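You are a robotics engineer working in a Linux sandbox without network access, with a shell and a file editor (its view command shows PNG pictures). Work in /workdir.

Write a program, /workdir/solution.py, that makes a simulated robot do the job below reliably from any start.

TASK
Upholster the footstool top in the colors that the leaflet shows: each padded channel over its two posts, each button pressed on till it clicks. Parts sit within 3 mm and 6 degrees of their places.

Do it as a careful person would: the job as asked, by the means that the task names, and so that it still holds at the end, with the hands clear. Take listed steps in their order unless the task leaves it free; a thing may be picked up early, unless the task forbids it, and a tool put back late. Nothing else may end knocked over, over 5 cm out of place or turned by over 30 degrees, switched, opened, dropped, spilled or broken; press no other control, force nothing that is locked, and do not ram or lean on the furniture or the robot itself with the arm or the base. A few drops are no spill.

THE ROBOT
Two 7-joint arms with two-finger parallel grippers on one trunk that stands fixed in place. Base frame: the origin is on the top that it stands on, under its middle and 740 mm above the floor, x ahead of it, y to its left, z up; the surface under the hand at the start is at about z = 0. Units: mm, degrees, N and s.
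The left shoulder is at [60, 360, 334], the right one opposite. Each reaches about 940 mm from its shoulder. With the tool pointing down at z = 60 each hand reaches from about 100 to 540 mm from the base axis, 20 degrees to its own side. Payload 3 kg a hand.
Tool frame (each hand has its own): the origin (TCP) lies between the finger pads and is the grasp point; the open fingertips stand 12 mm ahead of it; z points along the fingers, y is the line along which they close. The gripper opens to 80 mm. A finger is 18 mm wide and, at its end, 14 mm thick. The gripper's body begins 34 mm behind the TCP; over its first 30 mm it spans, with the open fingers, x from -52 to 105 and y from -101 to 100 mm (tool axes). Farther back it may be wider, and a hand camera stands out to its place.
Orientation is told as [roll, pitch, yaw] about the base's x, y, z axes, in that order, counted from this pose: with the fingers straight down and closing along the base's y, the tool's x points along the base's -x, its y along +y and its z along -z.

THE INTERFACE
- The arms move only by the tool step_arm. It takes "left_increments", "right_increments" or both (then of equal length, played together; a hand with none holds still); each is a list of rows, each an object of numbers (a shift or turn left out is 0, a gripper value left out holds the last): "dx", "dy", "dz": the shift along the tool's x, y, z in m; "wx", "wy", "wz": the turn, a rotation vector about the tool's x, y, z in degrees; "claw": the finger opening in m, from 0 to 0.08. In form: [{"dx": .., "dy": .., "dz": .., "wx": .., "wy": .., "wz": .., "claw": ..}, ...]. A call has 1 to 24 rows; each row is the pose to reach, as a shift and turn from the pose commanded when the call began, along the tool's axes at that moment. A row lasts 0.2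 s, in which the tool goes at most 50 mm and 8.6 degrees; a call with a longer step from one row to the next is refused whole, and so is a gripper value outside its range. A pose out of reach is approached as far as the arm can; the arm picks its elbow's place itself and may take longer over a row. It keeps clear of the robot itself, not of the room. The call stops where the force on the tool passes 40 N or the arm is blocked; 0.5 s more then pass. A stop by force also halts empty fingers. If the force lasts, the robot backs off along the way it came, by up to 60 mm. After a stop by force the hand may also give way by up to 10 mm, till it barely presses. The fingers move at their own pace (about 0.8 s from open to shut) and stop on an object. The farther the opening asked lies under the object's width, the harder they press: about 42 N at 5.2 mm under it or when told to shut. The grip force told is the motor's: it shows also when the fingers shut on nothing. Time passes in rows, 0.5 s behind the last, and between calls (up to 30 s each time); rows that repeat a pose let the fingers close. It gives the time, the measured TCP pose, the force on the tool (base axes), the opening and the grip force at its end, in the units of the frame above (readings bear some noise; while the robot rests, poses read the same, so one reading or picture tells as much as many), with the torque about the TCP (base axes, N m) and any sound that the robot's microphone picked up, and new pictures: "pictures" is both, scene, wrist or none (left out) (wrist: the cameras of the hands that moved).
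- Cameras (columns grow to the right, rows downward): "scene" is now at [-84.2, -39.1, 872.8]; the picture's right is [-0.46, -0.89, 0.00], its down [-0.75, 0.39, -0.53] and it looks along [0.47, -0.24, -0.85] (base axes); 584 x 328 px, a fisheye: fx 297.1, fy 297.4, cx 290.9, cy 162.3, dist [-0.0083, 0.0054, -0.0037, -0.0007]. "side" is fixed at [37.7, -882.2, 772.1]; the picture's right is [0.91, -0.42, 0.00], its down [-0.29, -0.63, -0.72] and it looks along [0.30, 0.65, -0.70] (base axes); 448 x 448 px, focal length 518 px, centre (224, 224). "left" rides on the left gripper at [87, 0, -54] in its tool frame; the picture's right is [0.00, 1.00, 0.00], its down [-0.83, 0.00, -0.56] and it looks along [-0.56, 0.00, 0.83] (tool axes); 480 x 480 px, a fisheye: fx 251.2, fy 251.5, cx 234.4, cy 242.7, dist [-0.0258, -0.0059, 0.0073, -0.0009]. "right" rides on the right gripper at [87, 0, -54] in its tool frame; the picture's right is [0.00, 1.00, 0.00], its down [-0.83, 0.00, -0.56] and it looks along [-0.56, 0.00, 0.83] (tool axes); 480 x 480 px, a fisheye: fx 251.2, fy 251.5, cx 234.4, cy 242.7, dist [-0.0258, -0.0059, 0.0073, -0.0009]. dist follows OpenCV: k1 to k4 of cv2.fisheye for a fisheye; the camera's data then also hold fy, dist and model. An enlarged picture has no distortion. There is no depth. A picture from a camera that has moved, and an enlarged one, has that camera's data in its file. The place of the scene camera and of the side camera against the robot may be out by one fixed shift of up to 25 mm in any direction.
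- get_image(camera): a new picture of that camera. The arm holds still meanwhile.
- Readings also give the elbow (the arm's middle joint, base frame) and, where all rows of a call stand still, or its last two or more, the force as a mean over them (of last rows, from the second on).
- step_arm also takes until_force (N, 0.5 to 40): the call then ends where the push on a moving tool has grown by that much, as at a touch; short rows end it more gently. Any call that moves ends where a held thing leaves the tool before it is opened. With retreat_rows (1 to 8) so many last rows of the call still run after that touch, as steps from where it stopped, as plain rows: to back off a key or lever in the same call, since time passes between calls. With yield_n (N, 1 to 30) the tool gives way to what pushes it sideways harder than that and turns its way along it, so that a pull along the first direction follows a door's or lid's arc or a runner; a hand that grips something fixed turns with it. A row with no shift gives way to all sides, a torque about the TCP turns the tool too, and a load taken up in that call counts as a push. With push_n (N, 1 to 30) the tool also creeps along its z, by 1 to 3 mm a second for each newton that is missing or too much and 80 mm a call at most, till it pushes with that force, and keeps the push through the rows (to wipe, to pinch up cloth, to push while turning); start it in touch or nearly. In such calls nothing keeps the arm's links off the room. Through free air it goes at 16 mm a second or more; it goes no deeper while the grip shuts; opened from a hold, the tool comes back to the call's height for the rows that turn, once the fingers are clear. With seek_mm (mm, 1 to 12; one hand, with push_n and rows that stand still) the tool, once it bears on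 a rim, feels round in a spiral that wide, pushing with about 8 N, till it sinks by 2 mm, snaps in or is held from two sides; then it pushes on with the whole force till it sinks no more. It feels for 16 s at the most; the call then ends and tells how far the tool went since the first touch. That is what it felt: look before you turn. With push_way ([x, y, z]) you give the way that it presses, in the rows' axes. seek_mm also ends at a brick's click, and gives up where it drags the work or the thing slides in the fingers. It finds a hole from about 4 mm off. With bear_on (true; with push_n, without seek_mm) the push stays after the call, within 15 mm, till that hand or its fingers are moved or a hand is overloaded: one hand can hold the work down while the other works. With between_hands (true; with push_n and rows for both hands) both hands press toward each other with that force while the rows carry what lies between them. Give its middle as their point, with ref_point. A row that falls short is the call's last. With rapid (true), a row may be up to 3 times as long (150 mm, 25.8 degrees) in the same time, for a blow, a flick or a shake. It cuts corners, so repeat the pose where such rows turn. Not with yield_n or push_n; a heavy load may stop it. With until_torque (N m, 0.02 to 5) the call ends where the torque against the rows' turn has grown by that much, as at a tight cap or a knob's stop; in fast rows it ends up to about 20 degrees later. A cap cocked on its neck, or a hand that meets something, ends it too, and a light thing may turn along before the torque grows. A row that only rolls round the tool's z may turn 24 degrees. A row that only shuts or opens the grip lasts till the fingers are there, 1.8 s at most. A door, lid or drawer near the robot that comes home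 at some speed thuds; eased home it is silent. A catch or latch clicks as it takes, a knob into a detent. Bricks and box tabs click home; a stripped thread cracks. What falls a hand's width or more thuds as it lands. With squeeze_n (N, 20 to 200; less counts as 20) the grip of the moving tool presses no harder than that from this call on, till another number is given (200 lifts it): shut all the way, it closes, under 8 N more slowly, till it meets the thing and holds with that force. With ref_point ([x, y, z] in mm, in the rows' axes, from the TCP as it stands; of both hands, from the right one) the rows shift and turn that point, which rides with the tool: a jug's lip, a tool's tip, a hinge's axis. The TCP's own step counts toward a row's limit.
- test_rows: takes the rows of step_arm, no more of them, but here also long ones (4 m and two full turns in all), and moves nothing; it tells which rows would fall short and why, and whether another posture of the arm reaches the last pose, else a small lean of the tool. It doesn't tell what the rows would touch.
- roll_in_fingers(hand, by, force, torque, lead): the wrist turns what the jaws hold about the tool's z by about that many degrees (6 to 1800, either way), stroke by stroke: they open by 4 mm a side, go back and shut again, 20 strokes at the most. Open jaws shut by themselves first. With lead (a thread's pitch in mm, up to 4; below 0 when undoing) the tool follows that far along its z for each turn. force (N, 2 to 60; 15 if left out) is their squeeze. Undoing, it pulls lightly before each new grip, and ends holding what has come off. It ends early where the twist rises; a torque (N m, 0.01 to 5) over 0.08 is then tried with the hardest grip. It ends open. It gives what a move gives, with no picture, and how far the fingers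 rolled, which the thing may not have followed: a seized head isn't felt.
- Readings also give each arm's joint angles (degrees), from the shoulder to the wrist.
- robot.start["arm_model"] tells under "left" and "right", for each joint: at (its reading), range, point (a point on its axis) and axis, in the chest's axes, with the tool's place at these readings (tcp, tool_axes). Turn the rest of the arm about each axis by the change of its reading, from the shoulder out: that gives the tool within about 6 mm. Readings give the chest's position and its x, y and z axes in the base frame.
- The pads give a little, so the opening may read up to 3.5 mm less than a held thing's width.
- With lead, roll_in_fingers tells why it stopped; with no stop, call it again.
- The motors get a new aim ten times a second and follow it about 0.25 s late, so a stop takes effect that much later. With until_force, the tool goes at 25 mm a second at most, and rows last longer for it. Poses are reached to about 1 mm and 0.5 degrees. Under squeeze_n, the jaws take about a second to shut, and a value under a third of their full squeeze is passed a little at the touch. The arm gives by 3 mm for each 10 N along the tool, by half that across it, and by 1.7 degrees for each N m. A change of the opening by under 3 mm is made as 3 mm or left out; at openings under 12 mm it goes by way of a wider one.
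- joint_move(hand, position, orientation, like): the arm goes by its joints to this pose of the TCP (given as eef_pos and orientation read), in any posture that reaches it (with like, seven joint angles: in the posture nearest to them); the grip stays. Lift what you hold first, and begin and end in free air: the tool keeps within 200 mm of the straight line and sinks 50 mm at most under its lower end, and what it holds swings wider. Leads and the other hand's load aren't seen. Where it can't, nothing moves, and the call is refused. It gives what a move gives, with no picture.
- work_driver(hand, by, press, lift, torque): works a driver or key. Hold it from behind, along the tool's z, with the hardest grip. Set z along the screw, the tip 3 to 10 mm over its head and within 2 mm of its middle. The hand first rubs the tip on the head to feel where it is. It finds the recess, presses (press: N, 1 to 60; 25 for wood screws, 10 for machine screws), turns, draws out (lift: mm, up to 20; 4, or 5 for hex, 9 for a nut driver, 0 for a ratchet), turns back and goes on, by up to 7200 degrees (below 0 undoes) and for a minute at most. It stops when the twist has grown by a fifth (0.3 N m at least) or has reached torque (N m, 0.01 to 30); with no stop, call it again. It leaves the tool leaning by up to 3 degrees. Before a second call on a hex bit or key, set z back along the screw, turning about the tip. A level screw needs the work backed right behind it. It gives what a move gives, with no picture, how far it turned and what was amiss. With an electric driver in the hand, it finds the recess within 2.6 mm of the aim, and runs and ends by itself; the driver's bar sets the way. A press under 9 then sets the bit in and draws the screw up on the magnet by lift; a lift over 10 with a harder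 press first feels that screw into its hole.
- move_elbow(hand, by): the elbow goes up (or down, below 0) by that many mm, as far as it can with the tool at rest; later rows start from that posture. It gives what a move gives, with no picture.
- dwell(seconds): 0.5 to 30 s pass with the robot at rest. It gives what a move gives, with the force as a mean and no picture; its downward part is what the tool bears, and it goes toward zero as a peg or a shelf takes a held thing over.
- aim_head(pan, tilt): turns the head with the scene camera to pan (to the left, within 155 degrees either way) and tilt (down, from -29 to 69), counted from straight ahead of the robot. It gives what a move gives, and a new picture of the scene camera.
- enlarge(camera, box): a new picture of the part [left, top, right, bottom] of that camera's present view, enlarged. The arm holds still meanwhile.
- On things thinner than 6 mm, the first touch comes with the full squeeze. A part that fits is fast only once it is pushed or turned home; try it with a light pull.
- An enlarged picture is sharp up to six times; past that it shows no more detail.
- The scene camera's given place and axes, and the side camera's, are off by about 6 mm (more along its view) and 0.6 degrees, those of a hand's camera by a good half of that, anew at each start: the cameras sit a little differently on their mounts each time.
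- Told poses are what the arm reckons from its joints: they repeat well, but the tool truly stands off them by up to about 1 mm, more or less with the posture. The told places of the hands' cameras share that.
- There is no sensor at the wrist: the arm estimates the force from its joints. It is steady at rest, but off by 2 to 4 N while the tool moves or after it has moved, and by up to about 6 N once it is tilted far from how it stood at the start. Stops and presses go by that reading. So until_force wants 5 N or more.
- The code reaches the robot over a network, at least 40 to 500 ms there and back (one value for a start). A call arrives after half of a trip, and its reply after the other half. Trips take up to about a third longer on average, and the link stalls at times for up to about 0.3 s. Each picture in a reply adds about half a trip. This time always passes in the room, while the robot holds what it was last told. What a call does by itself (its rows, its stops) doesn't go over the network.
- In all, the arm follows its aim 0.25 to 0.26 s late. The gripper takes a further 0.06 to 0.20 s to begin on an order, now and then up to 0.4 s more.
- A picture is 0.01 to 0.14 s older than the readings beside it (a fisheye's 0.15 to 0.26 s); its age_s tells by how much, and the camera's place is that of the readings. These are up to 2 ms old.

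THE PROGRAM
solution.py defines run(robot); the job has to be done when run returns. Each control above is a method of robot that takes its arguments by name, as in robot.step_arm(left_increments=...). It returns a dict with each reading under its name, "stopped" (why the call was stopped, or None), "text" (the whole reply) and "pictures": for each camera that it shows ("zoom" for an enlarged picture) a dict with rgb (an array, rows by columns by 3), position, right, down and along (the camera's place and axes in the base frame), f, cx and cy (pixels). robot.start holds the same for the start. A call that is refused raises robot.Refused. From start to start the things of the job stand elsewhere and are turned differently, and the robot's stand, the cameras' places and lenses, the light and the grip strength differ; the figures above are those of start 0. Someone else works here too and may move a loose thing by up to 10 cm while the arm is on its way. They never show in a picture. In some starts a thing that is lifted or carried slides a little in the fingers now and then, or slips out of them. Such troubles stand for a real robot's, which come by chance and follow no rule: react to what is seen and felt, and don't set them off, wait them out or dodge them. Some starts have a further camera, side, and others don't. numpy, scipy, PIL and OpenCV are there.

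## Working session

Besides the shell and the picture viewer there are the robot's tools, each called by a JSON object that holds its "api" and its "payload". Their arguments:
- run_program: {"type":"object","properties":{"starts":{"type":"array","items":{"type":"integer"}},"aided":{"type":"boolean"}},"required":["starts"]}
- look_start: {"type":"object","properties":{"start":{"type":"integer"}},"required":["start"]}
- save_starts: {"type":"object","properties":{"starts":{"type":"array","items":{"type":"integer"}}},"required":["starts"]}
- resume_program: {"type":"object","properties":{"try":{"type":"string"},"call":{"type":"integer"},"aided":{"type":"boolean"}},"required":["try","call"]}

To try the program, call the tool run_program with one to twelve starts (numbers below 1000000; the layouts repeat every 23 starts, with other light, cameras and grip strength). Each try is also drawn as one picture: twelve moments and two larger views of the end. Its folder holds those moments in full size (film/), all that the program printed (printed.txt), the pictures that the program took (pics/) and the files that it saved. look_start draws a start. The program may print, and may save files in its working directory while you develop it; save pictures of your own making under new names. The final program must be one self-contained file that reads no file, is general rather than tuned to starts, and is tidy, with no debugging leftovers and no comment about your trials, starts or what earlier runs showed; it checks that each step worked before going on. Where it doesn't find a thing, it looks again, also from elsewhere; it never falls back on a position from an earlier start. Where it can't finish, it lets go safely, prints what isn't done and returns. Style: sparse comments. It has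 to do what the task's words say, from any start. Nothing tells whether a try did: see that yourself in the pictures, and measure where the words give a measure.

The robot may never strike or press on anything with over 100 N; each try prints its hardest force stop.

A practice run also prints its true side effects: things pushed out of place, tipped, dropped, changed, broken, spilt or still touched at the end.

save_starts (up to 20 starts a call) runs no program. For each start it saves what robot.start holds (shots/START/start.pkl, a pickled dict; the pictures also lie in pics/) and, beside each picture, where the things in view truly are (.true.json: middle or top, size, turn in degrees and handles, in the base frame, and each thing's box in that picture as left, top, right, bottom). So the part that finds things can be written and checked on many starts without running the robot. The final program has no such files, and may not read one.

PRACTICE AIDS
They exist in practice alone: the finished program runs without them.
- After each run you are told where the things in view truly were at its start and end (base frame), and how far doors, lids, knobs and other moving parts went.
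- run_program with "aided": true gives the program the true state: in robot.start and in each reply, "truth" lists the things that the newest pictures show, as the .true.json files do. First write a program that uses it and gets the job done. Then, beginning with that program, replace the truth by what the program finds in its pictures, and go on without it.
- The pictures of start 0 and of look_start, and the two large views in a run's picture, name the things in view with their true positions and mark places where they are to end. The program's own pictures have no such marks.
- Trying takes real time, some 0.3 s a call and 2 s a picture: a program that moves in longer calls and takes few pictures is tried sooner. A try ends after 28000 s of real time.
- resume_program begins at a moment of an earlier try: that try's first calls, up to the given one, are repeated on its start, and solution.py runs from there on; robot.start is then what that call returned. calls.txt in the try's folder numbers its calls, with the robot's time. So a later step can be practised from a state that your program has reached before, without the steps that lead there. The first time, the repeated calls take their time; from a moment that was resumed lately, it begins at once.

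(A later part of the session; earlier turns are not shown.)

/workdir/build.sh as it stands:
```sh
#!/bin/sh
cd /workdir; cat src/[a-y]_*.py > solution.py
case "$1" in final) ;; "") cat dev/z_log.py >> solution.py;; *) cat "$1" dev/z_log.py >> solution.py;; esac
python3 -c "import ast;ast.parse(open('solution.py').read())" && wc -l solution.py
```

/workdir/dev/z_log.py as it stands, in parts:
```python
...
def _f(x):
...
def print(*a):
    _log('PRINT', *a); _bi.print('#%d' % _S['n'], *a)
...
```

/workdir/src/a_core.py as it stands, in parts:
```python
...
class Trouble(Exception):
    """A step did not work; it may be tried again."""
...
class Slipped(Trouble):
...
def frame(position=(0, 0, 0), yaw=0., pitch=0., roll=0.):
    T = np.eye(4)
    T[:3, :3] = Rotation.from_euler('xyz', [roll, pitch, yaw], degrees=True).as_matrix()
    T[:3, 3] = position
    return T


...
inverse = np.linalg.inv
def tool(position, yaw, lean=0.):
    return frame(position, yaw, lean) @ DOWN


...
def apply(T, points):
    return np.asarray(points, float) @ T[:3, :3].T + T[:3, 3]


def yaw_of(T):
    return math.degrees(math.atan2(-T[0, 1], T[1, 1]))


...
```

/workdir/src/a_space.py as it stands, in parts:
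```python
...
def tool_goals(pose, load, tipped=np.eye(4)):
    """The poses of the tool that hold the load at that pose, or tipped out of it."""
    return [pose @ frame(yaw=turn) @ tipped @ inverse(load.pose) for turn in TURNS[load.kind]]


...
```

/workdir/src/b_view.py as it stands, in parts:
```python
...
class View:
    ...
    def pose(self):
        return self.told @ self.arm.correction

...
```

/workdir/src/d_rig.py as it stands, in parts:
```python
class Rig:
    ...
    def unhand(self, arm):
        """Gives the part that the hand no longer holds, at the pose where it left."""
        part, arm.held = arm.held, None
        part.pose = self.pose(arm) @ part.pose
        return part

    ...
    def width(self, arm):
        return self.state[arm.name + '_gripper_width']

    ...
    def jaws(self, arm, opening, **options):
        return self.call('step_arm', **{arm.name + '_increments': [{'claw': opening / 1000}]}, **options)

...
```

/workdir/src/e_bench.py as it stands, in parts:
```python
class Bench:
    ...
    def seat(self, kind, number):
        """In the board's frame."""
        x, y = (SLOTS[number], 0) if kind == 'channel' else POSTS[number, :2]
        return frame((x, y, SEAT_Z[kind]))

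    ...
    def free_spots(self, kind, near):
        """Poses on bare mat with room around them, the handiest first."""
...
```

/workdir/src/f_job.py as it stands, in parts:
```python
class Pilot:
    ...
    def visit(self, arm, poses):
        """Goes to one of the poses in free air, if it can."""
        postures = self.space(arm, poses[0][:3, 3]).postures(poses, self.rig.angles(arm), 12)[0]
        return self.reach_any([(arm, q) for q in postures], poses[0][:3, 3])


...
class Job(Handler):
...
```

```bash
cd /workdir && cat dev/z_log.py dev/resume.py dev/sub.py dev/ld.py dev/u1.py dev/x_drop.py dev/off.py
```

```text
# ---- development log ----
import pickle as _pk, time as _tm, traceback as _tb, builtins as _bi
_L, _T, _S = [], [], {'stack': [], 'rig': None, 'n': 0, 'job': None}
def _f(x):
    if isinstance(x, np.ndarray) and x.ndim > 2: return '...'
    if isinstance(x, np.ndarray) and x.shape == (4, 4): return '(%.1f %.1f %.1f y%.1f t%.1f)' % (*x[:3, 3], yaw_of(x), math.degrees(math.acos(min(1, abs(x[2, 2])))))
    if isinstance(x, np.ndarray): return str(np.round(x, 1).tolist())
    if isinstance(x, Arm): return x.name
    if isinstance(x, Part): return str(x) + _f(x.pose) + '%.2f' % x.score
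    if isinstance(x, Way): return 'way%.1f' % x.cost + _f(x.goal) + _f(x.gate[:3, 3] - x.near[:3, 3]) + _f(np.degrees(x.q).round())
    if isinstance(x, Grip): return 'grip%d/%d/%d' % (x.lean, x.shift, x.side)
    if isinstance(x, View): return 'v%d' % getattr(x, 'n', -1)
    if isinstance(x, (tuple, list)): return '[' + ' '.join(_f(y) for y in x[:8]) + ']'
    if isinstance(x, dict): return str(list(x))
    if isinstance(x, (float, np.floating)): return '%.2f' % x
    return str(x)
def _log(*a): _T.append('%4d %6.1f %s%s' % (_S['n'], _S['rig'].state['time'] if _S['rig'] else 0, ' ' * len(_S['stack']), ' '.join(map(str, a))))
def print(*a):
    _log('PRINT', *a); _bi.print('#%d' % _S['n'], *a)
def _wrap(cls, name, after=None, quiet=False):
    g = getattr(cls, name)
    def w(self, *a, **k):
        if not quiet: _log(name, *map(_f, a))
        _S['stack'].append(name)
        try: r = g(self, *a, **k)
        finally: _S['stack'].pop()
        if after: _log(name, '->', after(self, a, r))
        return r
    setattr(cls, name, w)
for _n in ('pick', 'set_down', 'thread', 'scout', 'lay_channel', 'fit_button', 'enter', 'withdraw', 'refind_board', 'rescue', 'nudge', 'survey'):
    if hasattr(Job, _n): _wrap(Job, _n)
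_wrap(Job, 'calibrate', lambda s, a, r: _f(a[0].correction) + _f(s.bench.board), True)
_wrap(Job, 'get_bearings', lambda s, a, r: _f([s.bench.leaflet, s.bench.wall, s.bench.board]) + str(s.design) + ' '.join(map(_f, s.bench.parts)), True)
_wrap(Job, 'sight', lambda s, a, r: _f(a[1]), True)
_wrap(Job, 'check_load', lambda s, a, r: _f(a[0].held), True)
_wrap(Bench, 'track', lambda s, a, r: _f(r) + _f(s.board), True)
_wrap(Job, 'press', lambda s, a, r: _f(a[2]) + ' ' + _f(r), True)
_wrap(Job, 'lower', lambda s, a, r: _f(s.rig.pose(a[0]) @ a[0].held.pose), True)
_wrap(Job, 'examine', lambda s, a, r: _f(r) + _f(a[0]) + ' up%.2f ' % a[0].pose[2, 2] + _near(s, a[0]))
_wrap(Job, 'plan_rescue', lambda s, a, r: _f(r), True)
def _near(s, p):
    c = centred(p.kind, p.pose)[:3, 3]; ts = [t for t in s.rig.state.get('truth') or [] if p.kind in t['name']]
    t = min(ts, key=lambda t: np.linalg.norm(t['centre'] - c)) if ts else None
    return 'err %s true tilt %s' % (_f(c - t['centre']), t['tilt']) if t else ''
_ff = find_fallen
def find_fallen(views, kind, colour, spot, reach, supports, fixtures):
    P, s = _ff(views, kind, colour, spot, reach, supports, fixtures)
    _log('find_fallen', _f(views), kind, colour, _f(spot), reach, '->', P is not None and _f(centred(kind, P)) + ' up%.2f' % P[2, 2], _f(s))
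    _L[views[0].n].setdefault('finds', []).append(dict(ids=[v.n for v in views], kind=kind, colour=colour, spot=spot, reach=reach, supports=supports, fixtures=fixtures, pose=P, score=s))
    return P, s
_wrap(Job, 'release', lambda s, a, r: _f(r), True)
_call, _view = Rig.call, Rig.view
def _c(self, control, **k):
    _S['rig'] = self; _S['n'] += 1
    try: r = _call(self, control, **k)
    except Slipped as e:
        _log('   SLIP', control, str(self.state.get('stopped'))[:90], self.state.get('heard'), _f(e.part), k.get('position') and _f(np.array(k['position']))); raise
    except self.robot.Refused as e:
        _S['n'] -= 1; h = k.get('hand')
        _log('   REFUSED', control, str(e)[:80], h and np.round(self.state[h + '_joint angles']).tolist(), h and np.round(k['like']).tolist()); raise
    if control == 'joint_move' and np.abs(np.array(r[k['hand'] + '_joint angles']) - k['like']).max() > 6: _log('   POSTURE', np.round(r[k['hand'] + '_joint angles']).tolist(), np.round(k['like']).tolist())
    if r.get('stopped') or r.get('heard'):
        h = k.get('hand') or ('left' if 'left_increments' in k else 'right')
        _log('   !', control, str(r.get('stopped'))[:70], r.get('heard'), np.round(r[h + '_eef_pos'], 1).tolist(), np.round(r[h + '_contact_force']).tolist())
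    return r
def _v(self, arm):
    v = _view(self, arm); v.n = len(_L); b = _S['job'].bench
    _L.append(dict(arm=arm.name, tag='/'.join(_S['stack']), v={k: x for k, x in v.__dict__.items() if k not in ('arm', 'maps')}, correction=arm.correction.copy(), mat=arm.mat, held=arm.held and (arm.held.kind, arm.held.colour, arm.held.pose.copy()),
                   board=b.board, leaflet=b.leaflet, wall=b.wall, channels=list(b.channels), buttons=list(b.buttons), parts=[(p.kind, p.colour, p.pose.copy(), p.score) for p in b.parts], truth=self.state.get('truth'), call=_S['n']))
    _log('view', v.n, _f(v.tool))
    return v
_reach = Rig.reaches
def _r(self, arm, *g):
    _S['n'] += 1
    return _reach(self, arm, *g)
Rig.call, Rig.view, Rig.reaches = _c, _v, _r
_recover, _SN = Job.recover, {}
def _rc(self):
    rig = self.rig; state, robot = rig.state, rig.robot
    rig.state, rig.robot = {k: v for k, v in state.items() if k not in ('pictures', 'truth')}, None
    pics = [a.picture for a in self.arms]
    for a in self.arms: a.picture = dict(a.picture, rgb=None)
    _SN[_S['n']] = _pk.dumps(_plain(self))
    rig.state, rig.robot = state, robot
    for a, p in zip(self.arms, pics): a.picture = p
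    return _recover(self)
def _plain(x, seen=None):
    seen = {} if seen is None else seen
    if id(x) in seen: return seen[id(x)]
    if isinstance(x, (Job, Rig, Bench, Arm, Part)):
        d = seen[id(x)] = {'__c': type(x).__name__}
        d.update({k: _plain(v, seen) for k, v in x.__dict__.items() if k not in ('before',) and not (k == 'costs')}); return d
    if isinstance(x, (list, tuple)): return type(x)(_plain(v, seen) for v in x)
    return None if isinstance(x, View) else x
def _thaw(x, seen=None):
    seen = {} if seen is None else seen
    if id(x) in seen: return seen[id(x)]
    if isinstance(x, dict) and '__c' in x:
        o = seen[id(x)] = object.__new__(globals()[x['__c']])
        o.__dict__.update({k: _thaw(v, seen) for k, v in x.items() if k != '__c'}); return o
    return type(x)(_thaw(v, seen) for v in x) if isinstance(x, (list, tuple)) else x
Job.recover = _rc
_init, _run = Job.__init__, run
def _i(self, robot):
    if '_SNAP' in globals():
        import base64, zlib
        self.__dict__.update(_thaw(_pk.loads(zlib.decompress(base64.b64decode(_SNAP)))).__dict__)
        self.rig.robot = robot; self.rig.state.update(robot.start); _S['n'] = _CALL
        for a in self.arms: a.picture['rgb'] = np.zeros((480, 480, 3), np.uint8)
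        self.costs = {}
        if self.design: Job.get_bearings = lambda s: None
        globals().get('_patch', lambda j: 0)(self)
    else: _init(self, robot)
    _S['job'] = self
Job.__init__ = _i
def run(robot):
    t = _tm.process_time()
    try: _run(robot)
    except Exception: print(_tb.format_exc()[-900:])
    _bi.print('views', len(_L), 'cpu', round(_tm.process_time() - t), 'MB', __import__('resource').getrusage(0).ru_maxrss // 1000)
    open('trace.txt', 'w').write('\n'.join(_T))
    for l in _L: l['v']['rgb'] = cv2.imencode('.png', l['v']['rgb'])[1]
    _pk.dump(_L, open('log.pkl', 'wb')); _pk.dump(_SN, open('snaps.pkl', 'wb'))
"""resume.py RUN CALL [extra.py]: builds solution.py to go on from the snapshot at that call"""
import sys,pickle,glob,zlib,base64,subprocess
S=pickle.load(open(glob.glob(f'/workdir/runs/{sys.argv[1]}*/snaps.pkl')[0],'rb')); n=int(sys.argv[2])
if n not in S: print(sorted(S)); sys.exit()
open('/workdir/v/snap.py','w').write('\n_CALL = %d\n_SNAP = %r\n'%(n,base64.b64encode(zlib.compress(S[n])).decode())+(open(sys.argv[3]).read() if len(sys.argv)>3 else ''))
subprocess.run(['/workdir/build.sh','v/snap.py'])
def sub(f,a,b,n=1):
    f='/workdir/'+f; s=open(f).read(); assert a in s,(f,a); open(f,'w').write(s.replace(a,b) if n==0 else s.replace(a,b,n))
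def cut(f,a,b,new):
    """replace from a up to (not including) b"""
    f='/workdir/'+f; s=open(f).read(); i=s.index(a); j=len(s) if b is None else s.index(b,i+1); open(f,'w').write(s[:i]+new+s[j:])
import sys,pickle,glob,time; sys.path.insert(0,'/workdir/dev')
for f in sorted(glob.glob('/workdir/src/[a-y]_*.py')): exec(compile(open(f).read(),f,'exec'))
from truth import things
from types import SimpleNamespace as NS
def mkview(d,arm):
    v=View.__new__(View); v.__dict__.update({k:x for k,x in d.items() if k not in('pose','clear','logs','chroma','tones')}); v.arm=arm; return v
View.load=[]

def load(run):
    L=pickle.load(open(glob.glob(f'/workdir/runs/{run}*/log.pkl')[0],'rb'))
    A={h:NS(correction=frame(),mat=None,name=h) for h in('left','right')}
    for l in L: l['v']=mkview(l['v'],A[l['arm']])
    return L
def line(im,v,P,col=(0,0,255),k=1,n=12):
    P=np.asarray(P,float); P=np.vstack([np.linspace(a,b,n) for a,b in zip(P,P[1:])])
    cv2.polylines(im,[np.round(((v.project(P)+.5)*k-.5)*16).astype(np.int32)],False,col,1,cv2.LINE_AA,4)
def sheet(ims,n,f='/workdir/v/a.png'):
    h,w=ims[0].shape[:2]; ims=[cv2.resize(i,(w,h)) if i.shape[:2]!=(h,w) else i for i in ims]; ims=[i if i.ndim==3 else np.dstack([i]*3) for i in ims]; ims+=[np.zeros_like(ims[0])]*(-len(ims)%n)
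    cv2.imwrite(f,np.vstack([np.hstack(ims[i:i+n]) for i in range(0,len(ims),n)]))
def bgr(v): return v.rgb[...,::-1].copy()
def truth_of(i):
    T=things(i%23); g=lambda n:[t for t in T if t['name']==n]
    L=g('leaflet')[0]; B=g('footstool board')[0]; C=g('wiring chart')[0]
    leaf=frame([*L['centre'][:2],0],L['yaw'])@frame((0,-96,0)); board=frame([*B['centre'][:2],0],B['yaw'])
    wall=frame([*C['centre'][:2],0],C['yaw']-180)@frame((0,-123,0))
    parts=[Part('channel' if 'chan' in t['name'] else 'button','x',frame([*t['centre'][:2],0],t['yaw'])) for t in g('padded channel')+g('covered button')]
    return leaf,board,wall,parts
RUNS=[('011_start14',14)]+[('013_start%d'%i,i) for i in(26,28,32,33,36,42)]
def load2(run):
    L=pickle.load(open(sorted(glob.glob(f'/workdir/runs/{run}*/log.pkl'))[0],'rb'))
    A={h:NS(correction=frame(),mat=None,name=h) for h in('left','right')}
    for l in L:
        l['v']['rgb']=cv2.imdecode(l['v']['rgb'],1)
        l['v']=mkview(l['v'],A[l['arm']])
        if 'load' not in l['v'].__dict__: l['v'].load=[Part(*l['held']).block(l['v'].tool)] if l['held'] else []
    return L
def setup(l):
    v=l['v']; v.arm.correction=l['correction'].copy(); v.arm.mat=l['mat']; return v
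def F(x): return '(%.1f %.1f %.1f y%.1f t%.1f)' % (*x[:3, 3], yaw_of(x), math.degrees(math.acos(min(1, abs(x[2, 2])))))
def bench_of(l):
    b=Bench(); b.board,b.leaflet,b.wall,b.channels,b.buttons=l['board'],l['leaflet'],l['wall'],list(l['channels']),list(l['buttons'])
    b.parts=[Part(*p) for p in l['parts']]; return b
def label(im,s): cv2.putText(im,str(s),(4,16),0,.55,(0,255,255),1,cv2.LINE_AA); return im
def good(run,s):
    L=load2(run); C=pickle.load(open('/workdir/v/corr.pkl','rb'))
    for l in L: l['correction']=C[s,l['arm']][0]
    return L
exec(open('/workdir/dev/ld.py').read())
ims=[];C={}
for a in sys.argv[2:]:
    if '_' in a: run=a; L=C[run]=C.get(run) or load2(run)
    else: ims.append(label(bgr(L[int(a)]['v']),run[9:]+':'+a))
sheet(ims,int(sys.argv[1]))


def _work(self):
    self.get_bearings()
    rig, bench = self.rig, self.bench
    r = np.random.default_rng(int(abs(bench.board[0, 3]) * 1000))
    laid = int(r.integers(0, 4))
    for slot in range(laid): self.persist(self.lay_channel, slot)
    def drop(kind, colour, mode):
        part, plan = next(((p, plan) for p in self.locate(kind, colour) if (plan := self.plan(p, bench.seat(kind, 2)))), (None, None))
        if not plan: return
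        arm, grip, way, _ = plan
        self.pick(arm, part, grip, way)
        for _ in range(30):
            if mode == 'board':
                spot = apply(bench.board, (r.uniform(-135, 135), r.uniform(-70, 70) * (1 if kind == 'channel' else 1.5), 92 if kind == 'channel' else 105))
                poses = [frame(spot, yaw_of(bench.board) + r.uniform(-35, 35) + t) @ inverse(arm.held.pose) for t in (0, 180)]
            else:
                spot = bench.free_spots(kind, rig.pose(arm)[:3, 3])[r.integers(20)][:3, 3]
                poses = [frame(spot + (0, 0, 150), t, *((0, r.uniform(80, 95)) if kind == 'button' else (0, 0))) @ frame(pitch=r.uniform(70, 100) * (kind == 'channel')) @ inverse(arm.held.pose) for t in range(0, 360, 45)]
                if kind == 'button': poses = [tool(spot + (0, 0, 125), t, r.uniform(80, 95)) for t in range(0, 360, 45)]
            if self.visit(arm, poses): break
        at = rig.pose(arm) @ arm.held.pose
        arm.held = None
        rig.jaws(arm, 80)
        rig.move(arm, shifted(rig.pose(arm), (0, 0, 70)), step=25)
        views = self.survey(at[:3, 3])
        ts = [t for t in rig.state['truth'] if kind in t['name']]
        old = [t for t in self.before if kind in t['name']]
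        ts = [t for t in ts if all(np.linalg.norm(np.subtract(t['centre'], o['centre'])) > 8 for o in old)]
        t = min(ts, key=lambda t: np.linalg.norm(np.subtract(t['centre'], at[:3, 3]))) if ts else None
        print('DROP', mode, kind, colour, _f(at), [v.n for v in views], t and (t['centre'], t['yaw'], t['tilt']))
        if t:
            self.before.append(t)
            self.extra.append(block(frame((*t['centre'][:2], 0), t['yaw']), (0, 0, 0), (*(SIZE[kind][:2] + 10), 2 * t['foot_top_z'][1])))
    self.extra = []
    fixtures = bench.fixtures
    Bench.fixtures = lambda b, f=Bench.fixtures: f(b) + self.extra
    self.before = [t for l in _L for t in l['truth'] or []]
    for k, slot in enumerate(range(laid, 4)):
        self.before += [t for l in _L for t in l['truth'] or []]
        self.persist(drop, 'channel', self.design[0][slot], 'board' if k == 0 or k == 2 else 'tilt')
    for k in range(7):
        self.before += [t for l in _L for t in l['truth'] or []]
        self.persist(drop, 'button', self.design[1][(k * 3) % 8], 'tilt' if k % 3 == 0 else 'board')
Job.work = _work
Job.withdraw = lambda s: None
exec(open('/workdir/dev/ld.py').read()); exec(open('/workdir/dev/drops.py').read())
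exec('def _plain'+open('/workdir/dev/z_log.py').read().split('def _plain')[1].split('Job.recover = _rc')[0])
def job_at(run,call=None):
    S=pickle.load(open(glob.glob(f'/workdir/runs/{run}*/snaps.pkl')[0],'rb')); k=max(k for k in S if call is None or k<=call)
    j=_thaw(pickle.loads(S[k])); j.costs={}; j.__dict__.setdefault('missed',[]); j.bench.__dict__.setdefault('strays',[])
    for a in j.arms: a.picture['rgb']=np.zeros((480,480,3),np.uint8)
    return j
def put(j,arm,q,width=None):
    T=arm.forward(q[None])[0]; s=j.rig.state
    s[arm.name+'_joint angles']=np.degrees(q).tolist(); s[arm.name+'_eef_pos']=T[:3,3].tolist(); s[arm.name+'_orientation']=Rotation.from_matrix((T@DOWN)[:3,:3]).as_euler('xyz',degrees=True).tolist()
    if width: s[arm.name+'_gripper_width']=width
def tilts(T):
    return 'lean%d roll%d'%(np.degrees(np.arctan2(T[2,0],-T[2,2])),np.degrees(np.arcsin(T[2,1])))
def try_rescue(j,part):
    j.bench.strays=[part]; t=time.time(); plan=j.plan_rescue(part); t=time.time()-t
    if not plan: return 'NO PLAN %.1fs'%t
    arm,way,opening=plan; c=centred(part.kind,part.pose)
    s='%s open%d way%.1f %s tcp-mid %s %.1fs'%(arm.name,opening,way.cost,tilts(way.goal),(way.goal[:3,3]-c[:3,3]).round().tolist(),t)
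    j.bench.strays=[]; arm.held=Part(part.kind,'x',inverse(way.goal)@part.pose); put(j,arm,way.q,np.ptp(apply(arm.held.pose,HULL[part.kind])[:,1]))
    t=time.time(); L=j.landing(arm,()); t=time.time()-t; held,arm.held=arm.held,None
    if not L: return s+' NO LANDING %.1fs'%t
    P=L[0].goal@held.pose
    return s+' | land way%.1f %s left%d drop%.0f at %s %.1fs'%(L[0].cost,tilts(L[0].goal),np.degrees(np.arccos(min(1,P[2,2]))),apply(P,HULL[part.kind])[:,2].min(),L[1][:2,3].round().tolist(),t)
```

```bash
cd /workdir && cat > dev/x_inject.py <<'EOF'


_thread = Job.thread
_INJ = {'r': None, 'done': set(), 'errors': 0}
def _inject(self, arm, seat):
    rig, bench, held = self.rig, self.bench, arm.held
    r = _INJ['r'] = _INJ['r'] or np.random.default_rng(int(abs(bench.board[0, 3]) * 1000))
    kind, key = held.kind, tuple(seat[:3, 3])
    if key in _INJ['done'] or r.random() > (.85 if kind == 'channel' else .5):
        _INJ['done'].add(key)
        return _thread(self, arm, seat)
    _INJ['done'].add(key)
    mode = r.choice(['board', 'near', 'tilt', 'high'], p=[.35, .25, .2, .2])
    for _ in range(30):
        if mode == 'board':
            spot = apply(bench.board, (r.uniform(-135, 135), r.uniform(-70, 70) * (1 if kind == 'channel' else 1.5), r.uniform(85, 120)))
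            poses = [frame(spot, yaw_of(bench.board) + r.uniform(-50, 50) + t) @ inverse(held.pose) for t in (0, 180)]
        elif mode == 'near':
            T = bench.board @ seat @ frame((r.normal(0, 6), r.normal(0, 6), 0), r.normal(0, 4)); T[2, 3] = 85
            poses = tool_goals(T, held)
        else:
            spot = bench.free_spots(kind, rig.pose(arm)[:3, 3])[r.integers(8)][:3, 3]
            if mode == 'high': poses = [frame(spot + (0, 0, r.uniform(150, 260)), t, r.normal(0, 12), r.normal(0, 12)) @ inverse(held.pose) for t in range(0, 360, 45)]
            elif kind == 'button': poses = [tool(spot + (0, 0, 125), t, r.uniform(80, 95)) for t in range(0, 360, 45)]
            else: poses = [frame(spot + (0, 0, 150), t) @ frame(pitch=r.uniform(70, 100)) @ inverse(held.pose) for t in range(0, 360, 45)]
        if self.visit(arm, poses): break
    print('INJECT', mode, held, _f(rig.pose(arm) @ held.pose))
    part = rig.unhand(arm)
    w = rig.width(arm)
    rig.jaws(arm, w + 12)
    rig.jaws(arm, 0)
    raise Slipped(part)
Job.thread = _inject
_persist = Job.persist
def _p(self, step, tries):
    def s():
        try: return step()
        except Trouble: raise
        except Exception:
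            _INJ['errors'] += 1
            if _INJ['errors'] > 2: raise
            raise Trouble(_tb.format_exc()[-500:])
    return _persist(self, s, tries)
Job.persist = _p
EOF
./build.sh dev/x_inject.py; cat src/b_view.py
```

```text
2283 solution.py


# Colour against the mat's; the least and most of it, as shares; the spread across it.
TONES = {'teal': ((-.36, .17), .3, 3., .14), 'cream': ((.25, -.04), .55, 1.75, .1),
         'grey': ((.18, .15), .55, 1.7, .09), 'orange': ((.76, -.38), .7, 2., .27),
         'paper': ((.22, .05), .55, 1.6, .11), 'wood': ((.43, -.26), .6, 1.7, .13),
         'tag': ((.9, .08), .55, 2., .2), 'metal': ((.22, .11), .5, 1.7, .11)}
# Red and blue against green, and lightness, of the leaflet's inks against its paper.
PRINTED = {'teal': (-.8, .07, -.25), 'cream': (.02, -.2, -.08), 'grey': (0, .06, -.28), 'orange': (.75, -.6, -.33)}
COLOURS = ('teal', 'cream', 'grey', 'orange')


def ramp(x, zero, one):
    return np.clip((x - zero) / (one - zero), 0, 1)


def at_pixels(image, pixels):
    flat = pixels.astype(np.float32) if pixels.ndim == 3 else pixels.astype(np.float32).reshape(1, -1, 2)
    values = cv2.remap(image, flat, None, cv2.INTER_LINEAR, borderMode=cv2.BORDER_REPLICATE)
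    return values.reshape(pixels.shape[:-1] + image.shape[2:])


def blocked(eye, points, blocks):
    """Which points the blocks hide from the eye."""
    covered = np.zeros(len(points), bool)
    for T, half, rounding in blocks:
        half = half - np.array([.2, .2, 0]) * rounding
        sides = (np.array([-half, half]) - apply(T, eye))[:, None] / ((points - eye) @ T[:3, :3].T + 1e-9)
        enter, leave = sides.min(0).max(1), sides.max(0).min(1)
        covered |= (enter < leave) & (enter < 1) & (leave > 0)
    return covered


def behind_balls(eye, points, centres, radii):
    ray, centres = (points - eye).astype(np.float32), (centres - eye).astype(np.float32)
    square, dot = (ray * ray).sum(1)[:, None], ray @ centres.T
    share = np.clip(dot / square, 0, 1)
    return ((centres * centres).sum(1) - 2 * share * dot + share * share * square < radii ** 2).any(1)


class View:
    """A picture with its camera, and the robot as it stood."""

    def __init__(self, picture, arm, hand, balls):
        self.rgb, self.arm, self.tool, self.balls = picture['rgb'], arm, hand, balls
        self.load = [arm.held.block(hand)] if arm.held else []
        self.told = hand @ arm.mount
        self.focal = np.array([picture['f'], picture.get('fy', picture['f'])])
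        self.centre = np.array([picture['cx'], picture['cy']])
        self.dist = picture['dist'] if picture.get('model') == 'fisheye' else None

    @property
    def pose(self):
        return self.told @ self.arm.correction

    @property
    def eye(self):
        return self.pose[:3, 3]

    def bend(self, angle):
        return np.polyval([*self.dist[::-1], 1], angle * angle)

    def project(self, points):
        p = (points - self.eye) @ self.pose[:3, :3]
        if self.dist is None:
            return p[..., :2] / np.maximum(p[..., 2:], 1) * self.focal + self.centre
        radius = np.hypot(p[..., :1], p[..., 1:2]) + 1e-9
        angle = np.arctan2(radius, p[..., 2:])
        return p[..., :2] / radius * angle * self.bend(np.minimum(angle, 1.5)) * self.focal + self.centre

    def rays(self, pixels):
        p = (np.asarray(pixels, float) - self.centre) / self.focal
        angle = radius = np.linalg.norm(p, axis=-1, keepdims=True) + 1e-9
        if self.dist is not None:
            for _ in range(6):
                angle = radius / self.bend(angle)
            p = p / radius * np.tan(angle)
        return np.concatenate([p, np.ones_like(radius)], -1) @ self.pose[:3, :3].T

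    def at_height(self, pixels, z):
        rays = self.rays(pixels)
        return self.eye + rays * (z - self.eye[2]) / rays[..., 2:]

    def sample(self, image, points):
        return at_pixels(image, self.project(points))

    def in_picture(self, points):
        size = np.array(self.rgb.shape[1::-1])
        pixels = self.project(points)
        inside = (np.abs(pixels - size / 2) < size / 2 - 4).all(-1)
        return inside if self.dist is None else inside & (np.linalg.norm(pixels - self.centre, axis=-1) < 238)

    def faces(self, point):
        """Whether the point is in the picture, and in front of the gripper's body."""
        ray = (point - self.eye) @ self.pose[:3, :3]
        return self.in_picture(point) and ray[1] < .72 * ray[2]

    def sees(self, points, blocks=()):
        flat = points.reshape(-1, 3)
        seen = self.in_picture(flat)
        seen[seen] = ~blocked(self.eye, flat[seen], [*blocks, *self.load])
        seen[seen] = ~behind_balls(self.eye, flat[seen], *self.balls)
        return seen.reshape(points.shape[:-1])

    def beside(self, blocks):
        """Mask of the pixels that show the table top rather than the robot or the blocks."""
        pixels = grid(*(np.arange(1, n, 3) for n in self.rgb.shape[1::-1]))[..., :2]
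        rays = self.rays(pixels)
        points = self.eye + rays * np.clip(self.eye[2] / np.maximum(-rays[..., 2:], 1e-3), 1, 900)
        mask = self.sees(points, blocks).astype(np.float32)
        return cv2.resize(mask, self.rgb.shape[1::-1], interpolation=cv2.INTER_NEAREST)

    @cached_property
    def clear(self):
        return self.beside(MAST + FEET)

    @property
    @lru_cache(6)
    def logs(self):
        return np.log(cv2.GaussianBlur(self.rgb.astype(np.float32), (0, 0), .7) + 10)

    @property
    @lru_cache(6)
    def tones(self):
        """Colours in which hue counts for more than lightness."""
        tones = np.sqrt(cv2.GaussianBlur(self.rgb.astype(np.float32), (0, 0), .5) / 255)
        return tones + 1.5 * (tones - tones.mean(-1, keepdims=True))

    @property
    @lru_cache(6)
    def chroma(self):
        """Log red and log blue against green, counted from the colour of the mat."""
        chroma = self.logs[..., ::2] - self.logs[..., 1:2]
        pixels = chroma[(self.clear > 0) & (self.logs[..., 1] > 3.7)]
        if self.arm.mat is None:
            pixels = pixels[(pixels[:, 0] < -.06) & (pixels[:, 0] > -.5) & (pixels[:, 1] < -.02)]
            self.arm.mat = np.median(pixels, 0) if len(pixels) > 5000 else None
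        mat = np.array([-.22, -.15]) if self.arm.mat is None else self.arm.mat
        near = pixels[np.linalg.norm(pixels - mat, axis=1) < .07]
        return chroma - (np.median(near, 0) if len(near) > 8000 else mat).astype(np.float32)

    @lru_cache(30)
    def like(self, name):
        """How much each pixel looks like that material, from 0 to 1."""
        red, blue = cv2.split(self.chroma)
        if name == 'mat':
            return ramp(np.hypot(red, 1.3 * blue), .19, .09)
        if name == 'dark':
            light = self.logs.mean(-1)
            return ramp(cv2.morphologyEx(light, cv2.MORPH_BLACKHAT, np.ones((31, 31))), .15, .5)
        if name == 'other':
            return 1 - self.like('paper')
        (r, b), least, most, spread = TONES[name]
        along, across = (r * red + b * blue) / (r * r + b * b), np.abs(b * red - r * blue) / math.hypot(r, b)
        return ramp(along, least - .15, least + .15) * ramp(along, most + .2, most - .2) * ramp(
            across, 1.3 * spread, .7 * spread)
```

```bash
cd /workdir && cat src/c_find.py
```

```text
def outline(half_x, half_y, z, count):
    t = np.linspace(-1, 1, count)
    return np.array([p for u in t for s in (-1, 1) for p in ((u * half_x, s * half_y, z), (s * half_x, u * half_y, z))])


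def agreement(view, terms, poses, maps):
    """For each (x, y, yaw): how well the terms (material, points, weight) fit, and how much of them is in view."""
    cos, sin = np.cos(np.radians(poses[:, 2:])), np.sin(np.radians(poses[:, 2:]))
    total, seen = np.zeros(len(poses)), np.zeros(len(poses))
    for name, points, weight in terms:
        if len(points):
            x, y, z = np.transpose(points)
            world = np.dstack([poses[:, :1] + cos * x - sin * y, poses[:, 1:2] + sin * x + cos * y, 0 * cos + z])
            values = weight * view.sample(maps(view, name), world).sum(1)
            total, seen = total + values[:, 0], seen + values[:, 1]
    return total, seen


def search(sights, ranges, origin=None, least=.6):
    """The pose within the ranges of x, y and yaw at which the terms fit best in all (view, terms); and that fit.

    A pose loses if less than the least share of the terms is in view."""
    origin = frame() if origin is None else origin
    weight = sum(len(points) * w for _, terms in sights for _, points, w in terms) / len(sights) + 1e-9

    def fit(local, blur):
        maps = cache(lambda view, name: cv2.GaussianBlur(np.dstack([view.like(name) * view.clear, view.clear]), (0, 0), blur))
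        poses = np.c_[apply(origin, local * [1, 1, 0])[:, :2], local[:, 2] + yaw_of(origin)]
        total, seen = sum(np.hstack([agreement(view, terms, chunk, maps) for chunk in np.array_split(poses, 1 + len(poses) // 8000)])
                          for view, terms in sights)
        return total / np.maximum(seen, least * weight)

    poses = np.array(list(itertools.product(*ranges)), float)
    best = poses[np.argsort(-fit(poses, 3.))[:12]]
    step = np.array([r[1] - r[0] if len(r) > 1 else 0 for r in ranges], float)
    around = np.array(list(itertools.product((0, -1, 1), repeat=3)))
    for share, blur in ((.5, 2.), (.5, 2.), (.25, 1.), (.25, 1.), (.12, 1.), (.12, 1.), (.06, 1.)):
        tries = best[:, None] + around * step * share
        scores = fit(tries.reshape(-1, 3), blur).reshape(len(best), -1)
        best = tries[np.arange(len(best)), scores.argmax(1)]
    x, y, yaw = best[scores.max(1).argmax()]
    return origin @ frame((x, y, 0), yaw), scores.max()


def visible_terms(view, terms, pose, blocks):
    return [(name, points[view.sees(apply(pose, points), blocks)], weight) for name, points, weight in terms]


def face_of(leaflet):
    return leaflet @ frame(roll=90 - LEAFLET_LEAN)


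def leaflet_blocks(leaflet):
    face = face_of(leaflet)
    return [block(face, (0, LEAFLET_SLOPE / 2, -2), (LEAFLET_WIDTH + 6, LEAFLET_SLOPE + 8, 10)),
            block(leaflet, (0, 97, 0), (LEAFLET_WIDTH + 2, 194, 5)), block(leaflet, (0, 130, 50), (256, 134, 100)),
            block(face, (0, 150, -35), (256, 240, 70))]


def wall_blocks(wall):
    """The partition at the back of the bench, and the taller things behind it."""
    return [block(wall, (0, 297, 100), (4000, 600, 270)), block(wall, (0, 350, 200), (4000, 600, 420))]


def board_blocks(board):
    """Its floor, its rim and its posts."""
    shapes = [((0, 0, 0), (259, 203, 29))] + [((x, y, 25), (10, 10, 52), 5) for x, y, _ in POSTS]
    for side in (-1, 1):
        shapes += [((122 * side, 0, 0), (15, 203, 46)), ((0, 94 * side, 0), (259, 15, 46))]
    return [block(board, *shape) for shape in shapes]


def find_leaflet(views, near=None):
    def border(inset):
        half = LEAFLET_WIDTH / 2 - inset
        return apply(face_of(frame()), [(x, inset, 0) for x in np.linspace(-half, half, 10)] + [
            (s * half, y, 0) for s in (-1, 1) for y in np.linspace(30, LEAFLET_SLOPE - 20, 6)])

    terms = [('paper', border(5), 1), ('other', border(-5), 1)]
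    if near is not None:
        return search([(v, terms) for v in views], [np.arange(-8, 9, 4)] * 2 + [np.arange(-2, 3)], near)
    terms += [('paper', border(13)[::2], .5), ('other', border(-16)[::2], .5)]
    ranges = np.arange(180, 720, 14), np.arange(-420, 421, 14), np.arange(-150, -14, 5)
    return search([(v, terms) for v in views], ranges)


def read_design(view, leaflet):
    """The colours of the channels by slot and of the buttons by post, from the leaflet's view from above; or None."""
    panel = face_of(leaflet) @ frame(PANEL)
    if not view.sees(apply(panel, grid((-60, 0, 60), (-50, 0, 50)))).all():
        return None
    wide, cells = grid(np.arange(-80, 81), np.arange(-64, 65)), grid(np.arange(-66, 67), np.arange(-52, 53))
    drawn = (np.abs(cells[..., :2]) < np.array([128.5, 100.5]) * PANEL_SCALE).all(-1)
    edge = (np.abs(cells[..., :2]) > np.array([114, 88]) * PANEL_SCALE).any(-1)
    light = view.sample(view.logs.mean(-1), apply(panel, wide))
    offset, fit = peak(cv2.matchTemplate(light, 1 - np.float32(drawn), cv2.TM_CCOEFF_NORMED, mask=np.float32(edge)), 1)

    def tones(spots):
        points = np.array(spots)[:, None] * (PANEL_SCALE, PANEL_SCALE, 0) + grid((-2, 0, 2), (-2, 0, 2)).reshape(-1, 3)
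        logs = np.median(view.sample(view.logs, apply(panel, points + (*offset, 0))), 1)
        return np.c_[logs[:, ::2] - logs[:, 1:2], .4 * logs[:, 1]]

    def named(spots):
        names = np.repeat(COLOURS, len(spots) // len(COLOURS))
        misfit = np.linalg.norm((tones(spots) - paper)[:, None] - [PRINTED[n] for n in names], axis=-1)
        rows, columns = linear_sum_assignment(misfit)
        return names[columns].tolist() if (misfit[rows, columns] <= misfit.min(1)).all() else None

    paper = np.median(tones([(x, -114, 0) for x in SLOTS]), 0)
    design = {'channel': named([(x, 0, 0) for x in SLOTS]), 'button': named(POSTS)}
    tag = tones([(0, -95, 0)])[0] - paper
    return design if fit > .6 and all(design.values()) and tag[0] > .4 else None


def find_wall(views, leaflet):
    xs = np.arange(-580, 581, 12)
    terms = [('mat', grid(xs, [-3, -9])[:, :].reshape(-1, 3), 1),
             ('wood', np.array([(x, 0, z) for x in xs for z in (5, 15)]), 1)]
    guess = leaflet @ frame((0, 225, 0))
    facing = [v for v in views if apply(inverse(guess), v.eye)[1] < -80]
    sights = [(v, visible_terms(v, terms, guess, leaflet_blocks(leaflet))) for v in facing]
    return search(sights, ([0], np.arange(-40, 100, 6), np.arange(-10, 10.1, .8)), guess)


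def board_terms(fitted):
    """What the board shows with these parts on it, all in its own frame."""
    terms = [('mat', outline(137, 109, 0, 7), 1), ('dark', outline(121.5, 94.5, 20, 7), 1),
             ('tag', np.array([(x, -95, 22) for x in (-13, 0, 13)], float), 2)]
    for x in SLOTS:
        channel = next((p for p in fitted if p.kind == 'channel' and abs(p.pose[0, 3] - x) < 1), None)
        points = grid((x - 19, x + 19), (-74, -25, 25, 74), 43 if channel else 14).reshape(-1, 3)
        terms.append((channel.colour if channel else 'wood', points, 1))
    return terms + [(p.colour, apply(p.pose, outline(6, 6, 12, 2)[:4]), .5) for p in fitted if p.kind == 'button']


def find_board(views, fitted=(), near=None, reach=0):
    """The board's pose and how well it fits."""
    terms = board_terms(fitted)
    if near is None:
        ranges = np.arange(100, 620, 14), np.arange(-400, 400, 14), np.arange(0, 360, 10)
        return search([(view, terms) for view in views], ranges)
    near = levelled(near)
    solid = [block(frame(), (0, 0, 0), (250, 194, 36))] + [
        block(p.pose, (0, 0, 14), (48, 164, 28)) for p in fitted if p.kind == 'channel']
    eyes = [apply(inverse(near), view.eye) for view in views]
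    sights = [(view, [(name, points[~blocked(eye, points, solid[name == 'wood':])], weight)
                      for name, points, weight in terms]) for view, eye in zip(views, eyes)]
    ranges = [np.linspace(-reach, reach, 3 + 2 * (reach // 10))] * 2 + [np.linspace(-reach, reach, 11) / 4]
    return search(sights, ranges, near, .3)


def peak(score, step, centre=None, within=np.inf):
    """The offset of a map's highest value from its middle, and that value."""
    offsets = grid(*((np.arange(n) - (n - 1) / 2) * step for n in score.shape[::-1]))[..., :2]
    allowed = True if centre is None else np.linalg.norm(offsets - centre, axis=-1) <= within
    index = np.unravel_index(np.where(allowed, score, -9).argmax(), score.shape)
    return offsets[index], score[index]


PATCH_STEP = .25


def patch(half):
    ticks = np.arange(-round(half / PATCH_STEP), round(half / PATCH_STEP) + 1) * PATCH_STEP
    return grid(ticks, ticks)


def correlate(image, template, mask=None):
    mask = None if mask is None else mask.astype(np.float32)
    template = cv2.GaussianBlur(template.astype(np.float32), (0, 0), .4 / PATCH_STEP)
    score = cv2.matchTemplate(image.astype(np.float32), template, cv2.TM_CCOEFF_NORMED, mask=mask)
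    return np.nan_to_num(score, posinf=0, neginf=0).clip(-1, 1)


def explained(image, regions, window):
    """For each offset, the share of the contrast in the window that regions of even colour account for."""
    ramps = np.indices(window.shape)
    regions = [cv2.GaussianBlur(region.astype(np.float32), (0, 0), .45 / PATCH_STEP) for region in regions]
    columns = np.array([window, *ramps, *(r for r in regions if r[window].sum() > 10)], np.float32)[:, window]
    basis = np.zeros((len(columns), *window.shape), np.float32)
    basis[:, window] = np.linalg.qr(columns.T)[0].T
    image = image - image.mean((0, 1))
    energy = [sum(cv2.matchTemplate(plane, b, cv2.TM_CCORR) ** 2 for plane in cv2.split(image)) for b in basis]
    total = cv2.matchTemplate((image ** 2).sum(-1), window.astype(np.float32), cv2.TM_CCORR)
    return sum(energy[3:]) / (total - sum(energy[:3]) + 2e-4 * window.sum())


def find_tip(view, tip, covered, reach):
    """The offset of a post's tip from where it is expected, bare or in an eyelet; and how well it fits."""
    cells = patch(17)[..., :2]

    def disc(z, radius):
        share = (view.eye[2] - tip[2]) / (view.eye[2] - z)
        return np.linalg.norm(cells - (view.eye - tip)[:2] * (1 - share), axis=-1) < radius * share

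    def post(low, high, radius):
        return np.any([disc(z, radius) for z in np.linspace(low, high, 2 + int(high - low) * 2 // 3)], 0)

    def fit(centre, half, window):
        return explained(view.sample(view.tones, tip + (*centre, 0) + patch(17 + half)), regions, window)

    end, pin = disc(TIP_Z, 2.9), post(43, TIP_Z, 2.9)
    if covered:
        regions = [end, pin] + [disc(43, radius) & ~pin for radius in (3.9, 4.8, 7.8)]
        scores = fit((0, 0), reach, disc(43, 10.5) | post(43, TIP_Z, 5))
    else:
        shaft, window = post(14, 43, 4) & ~pin, post(35, TIP_Z, 6.5)
        regions = [end, pin, shaft, post(32, 43, 4) & ~pin]
        logs = view.sample(view.logs, tip + patch(17 + reach))
        scores = (correlate(logs[..., 2] - .6 * logs[..., 0], pin + .3 * end + shaft, window) + fit((0, 0), reach, window)) / 2
    rough, score = peak(scores, PATCH_STEP)
    return rough + peak(fit(rough, 1, post(47, TIP_Z, 5)), PATCH_STEP)[0], score


def find_tips(view, board, covered, reach):
    """(view, post number, pixel) of the tips that show, and the numbers of those that should but don't.

    Covered tells of each open post whether a channel is on it."""
    found, missing = [], []
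    for k, state in covered.items():
        tip = apply(board, POSTS[k])
        steep = np.linalg.norm((tip - view.eye)[:2]) < 1.6 * (view.eye[2] - tip[2])
        if steep and view.sees(tip + 7 * np.c_[COMPASS[::3], np.zeros(8)]).all():
            offset, score = find_tip(view, tip, state, reach)
            if score > (.62 if state else .48):
                found.append((view, k, view.project(tip + (*offset, 0))))
            else:
                missing.append(k)
    return found, missing


def fit_board(tips, board, turn, arm=None, focus=None):
    """Fits the board, whose yaw is known to about that turn, to the tips; with an arm, its camera's mount too.

    Tips near the focus count more. Gives the pose and the errors of the tips."""
    def moved(x):
        if arm:
            arm.correction = frame(x[4:7], *x[7:])
        return board @ frame((x[0], x[1], x[3]), x[2])

    def errors(x):
        posts = apply(moved(x), POSTS)
        return np.array([(view.at_height(pixel, posts[k, 2]) - posts[k])[:2] for view, k, pixel in tips])

    spread = np.array([8, 8, turn, .01, 4, 4, 4, .4, .4, .4] if arm else [3, 3, turn, .5])
    spots = apply(board, POSTS[[k for _, k, _ in tips]])
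    weights = 1 if focus is None else 70 / (50 + np.linalg.norm((spots - focus)[:, :2], axis=1, keepdims=True))
    x = least_squares(lambda x: np.r_[(weights * errors(x)).ravel(), .3 * x / spread], 0 * spread,
                      loss='cauchy', f_scale=.7).x
    return moved(x), np.linalg.norm(errors(x), axis=1)


def rounded(kind):
    """Points whose convex hull is the part."""
    turn = np.radians(np.arange(0, 360, 9 if kind == 'button' else 18))
    ring = np.c_[np.cos(turn), np.sin(turn)]
    if kind == 'button':
        return np.array([(*p * r, z) for r, z in ((12.5, 2.6), (12.9, 10.1), (9.4, 13.9)) for p in ring])
    return np.array([(*(p * r + np.sign(p + 1e-6) * [x, y]), z) for p in ring for x, y, r, z in (
        (12, 69, 8, 0), (18, 76, 9, 3.5), (15, 73.5, 12, 21), (11, 68, 9, 31))])


SHAPE = {kind: rounded(kind) for kind in SIZE}
COMPASS = np.array([(math.cos(a), math.sin(a)) for a in np.linspace(0, math.tau, 24, endpoint=False)])


def fit_blob(view, contour, kind, z):
    """The pose at height z whose outline matches the blob's, and the misfit in mm."""
    size = SIZE[kind]
    spots = view.at_height(contour, z + size[2] * .55)
    (x, y), (a, b), angle = cv2.minAreaRect(spots[:, :2].astype(np.float32))
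    if not (.6 * size[0] < min(a, b) < 1.9 * size[0] and .7 * size[1] < max(a, b) < size[1] + 45):
        return None, np.inf
    extent = (contour @ COMPASS.T).max(0)
    start = frame((x, y, z), angle + 90 * (a > b))
    scale = np.linalg.norm(start[:3, 3] - view.eye) / view.focal[0]

    def misfit(v):
        pixels = view.project(apply(start @ frame((v[0], v[1], 0), v[2]), SHAPE[kind]))
        return np.r_[((pixels @ COMPASS.T).max(0) + v[3] - extent) * scale, .05 * v[2], 1.5 * (v[3] + .5) * scale]

    v = least_squares(misfit, np.zeros(4), loss='soft_l1', max_nfev=12).x
    return start @ frame((v[0], v[1], 0), v[2]), np.sqrt(np.mean(misfit(v) ** 2)) / (1 + scale / 2)


def find_parts(view, blocks, levels=lambda spot: (0.,)):
    """The channels and buttons that lie in full view; levels gives the heights a thing may rest at there."""
    parts, free = [], view.beside(blocks)
    for colour in COLOURS:
        mask = cv2.morphologyEx((view.like(colour) * free > .5).astype(np.uint8), cv2.MORPH_OPEN, np.ones((3, 3)))
        for contour in cv2.findContours(mask, cv2.RETR_EXTERNAL, cv2.CHAIN_APPROX_NONE)[0]:
            area, hull = cv2.contourArea(contour), cv2.convexHull(contour)
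            pixels = contour[:, 0].astype(float)
            if area < 25 or area < .75 * cv2.contourArea(hull) or (view.rays(pixels)[:, 2] > -.2).any():
                continue
            spot = view.at_height(pixels.mean(0), 10)
            if np.linalg.norm(spot - view.eye) > 760:
                continue
            fits = [(*fit_blob(view, pixels, kind, z), kind) for kind in SIZE for z in levels(spot)]
            pose, misfit, kind = min(fits, key=lambda f: f[1])
            if misfit > (1.6 if kind == 'button' else 3.) or not view.sees(apply(pose, [(0, 0, 14)]), blocks)[0]:
                continue
            halo = pixels + (pixels - pixels.mean(0)) * (.7 if kind == 'button' else .2)
            on_mat = at_pixels(view.like('mat'), halo).mean()
            if on_mat > .35 or pose[2, 3] > 0:
                nearness = view.eye[2] / np.sum((pose[:3, 3] - view.eye) ** 2)
                parts.append(Part(kind, colour, pose, 500 * nearness * min(1, area / 100) / (1 + misfit)))
    return parts


def find_eyelet(view, pose, reach):
    """The eyelet that shows near the origin of that frame: its middle, its size against the expected, and the fit."""
    radius = np.linalg.norm(patch(11)[..., :2], axis=-1)

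    def fit(offset, size, half):
        tones = view.sample(view.tones, apply(pose, (*offset, 0) + size * patch(11 + half)))
        shift, score = peak(explained(tones, [radius < 4.6, radius < 7.45], radius < 11), PATCH_STEP)
        return score, size, offset + size * shift

    rough = fit(np.zeros(2), 1, reach)[2]
    score, size, offset = max((fit(rough, size, 1.5) for size in np.arange(.8, 1.2, .025)), key=lambda f: f[0])
    return apply(pose, (*offset, 0)), size, score


def find_channel(view, pose, colour, reach, spreads):
    """Fits the channel to its eyelets, within the first spread of x, y, z, yaw and pitch that will do; or None."""
    centres, found = [c for c in EYELET_CENTRES if view.faces(apply(pose, c))], []
    for centre in centres:
        point, size, score = find_eyelet(view, pose @ frame(centre), reach)
        cloth = view.sample(view.like(colour), point + 13 * COMPASS @ pose[:3, :2].T)
        if score > .65 and cloth.mean() > .3:
            found.append((centre, view.project(point), np.linalg.norm(point - view.eye) / size))
    if not found or len(found) < len(centres) and reach > 9:
        return None

    def moved(x):
        return pose @ frame((x[0], x[1], x[2] + 30), x[3], 0, x[4]) @ frame((0, 0, -30))

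    def errors(x):
        points = [(apply(moved(x), centre), pixel, depth) for centre, pixel, depth in found]
        return np.ravel([(*(view.project(p) - pixel), 1500 / depth * math.log(np.linalg.norm(p - view.eye) / depth))
                         for p, pixel, depth in points])

    for spread, allowed in zip(spreads, (1.1, 3)[-len(spreads):]):
        x = least_squares(lambda x: np.r_[errors(x), .3 * x / spread], np.zeros(5)).x
        if np.abs(errors(x)).max() < allowed:
            return moved(x)
    return None


def find_button(view, pose, colour, shifts, between=None):
    """The shift that lays the button's outline on edges; None if it doesn't show.

    With between, the way the jaws close, the sides that they hide are left out."""
    points = apply(pose, SHAPE['button'])
    points = points[cv2.convexHull(view.project(points).astype(np.float32), returnPoints=False)[:, 0]]
    pixels = view.project(points)
    normals = (np.roll(pixels, 1, 0) - np.roll(pixels, -1, 0))[:, ::-1] * (1, -1)
    normals /= np.linalg.norm(normals, axis=1, keepdims=True)
    shown = np.ones(len(points), bool) if between is None else np.abs((points - pose[:3, 3]) @ between) < 10
    pixels = view.project(points[shown] + shifts[:, None])
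    inner, outer = (at_pixels(view.logs, pixels + side * normals[shown]) for side in (-1.2, 1.2))
    step = np.linalg.norm(inner - outer, axis=-1) + 1.5 * np.linalg.norm(np.diff(inner - outer), axis=-1)
    middle = pixels.mean(1, keepdims=True)
    cloth = at_pixels(view.like(colour), middle + .6 * (pixels - middle)).mean(1)
    edges = (step / (step + .3)).mean(1)
    best = (edges + .2 * cloth).argmax()
    return shifted(pose, shifts[best]) if edges[best] > .33 and cloth[best] > .35 else None
```

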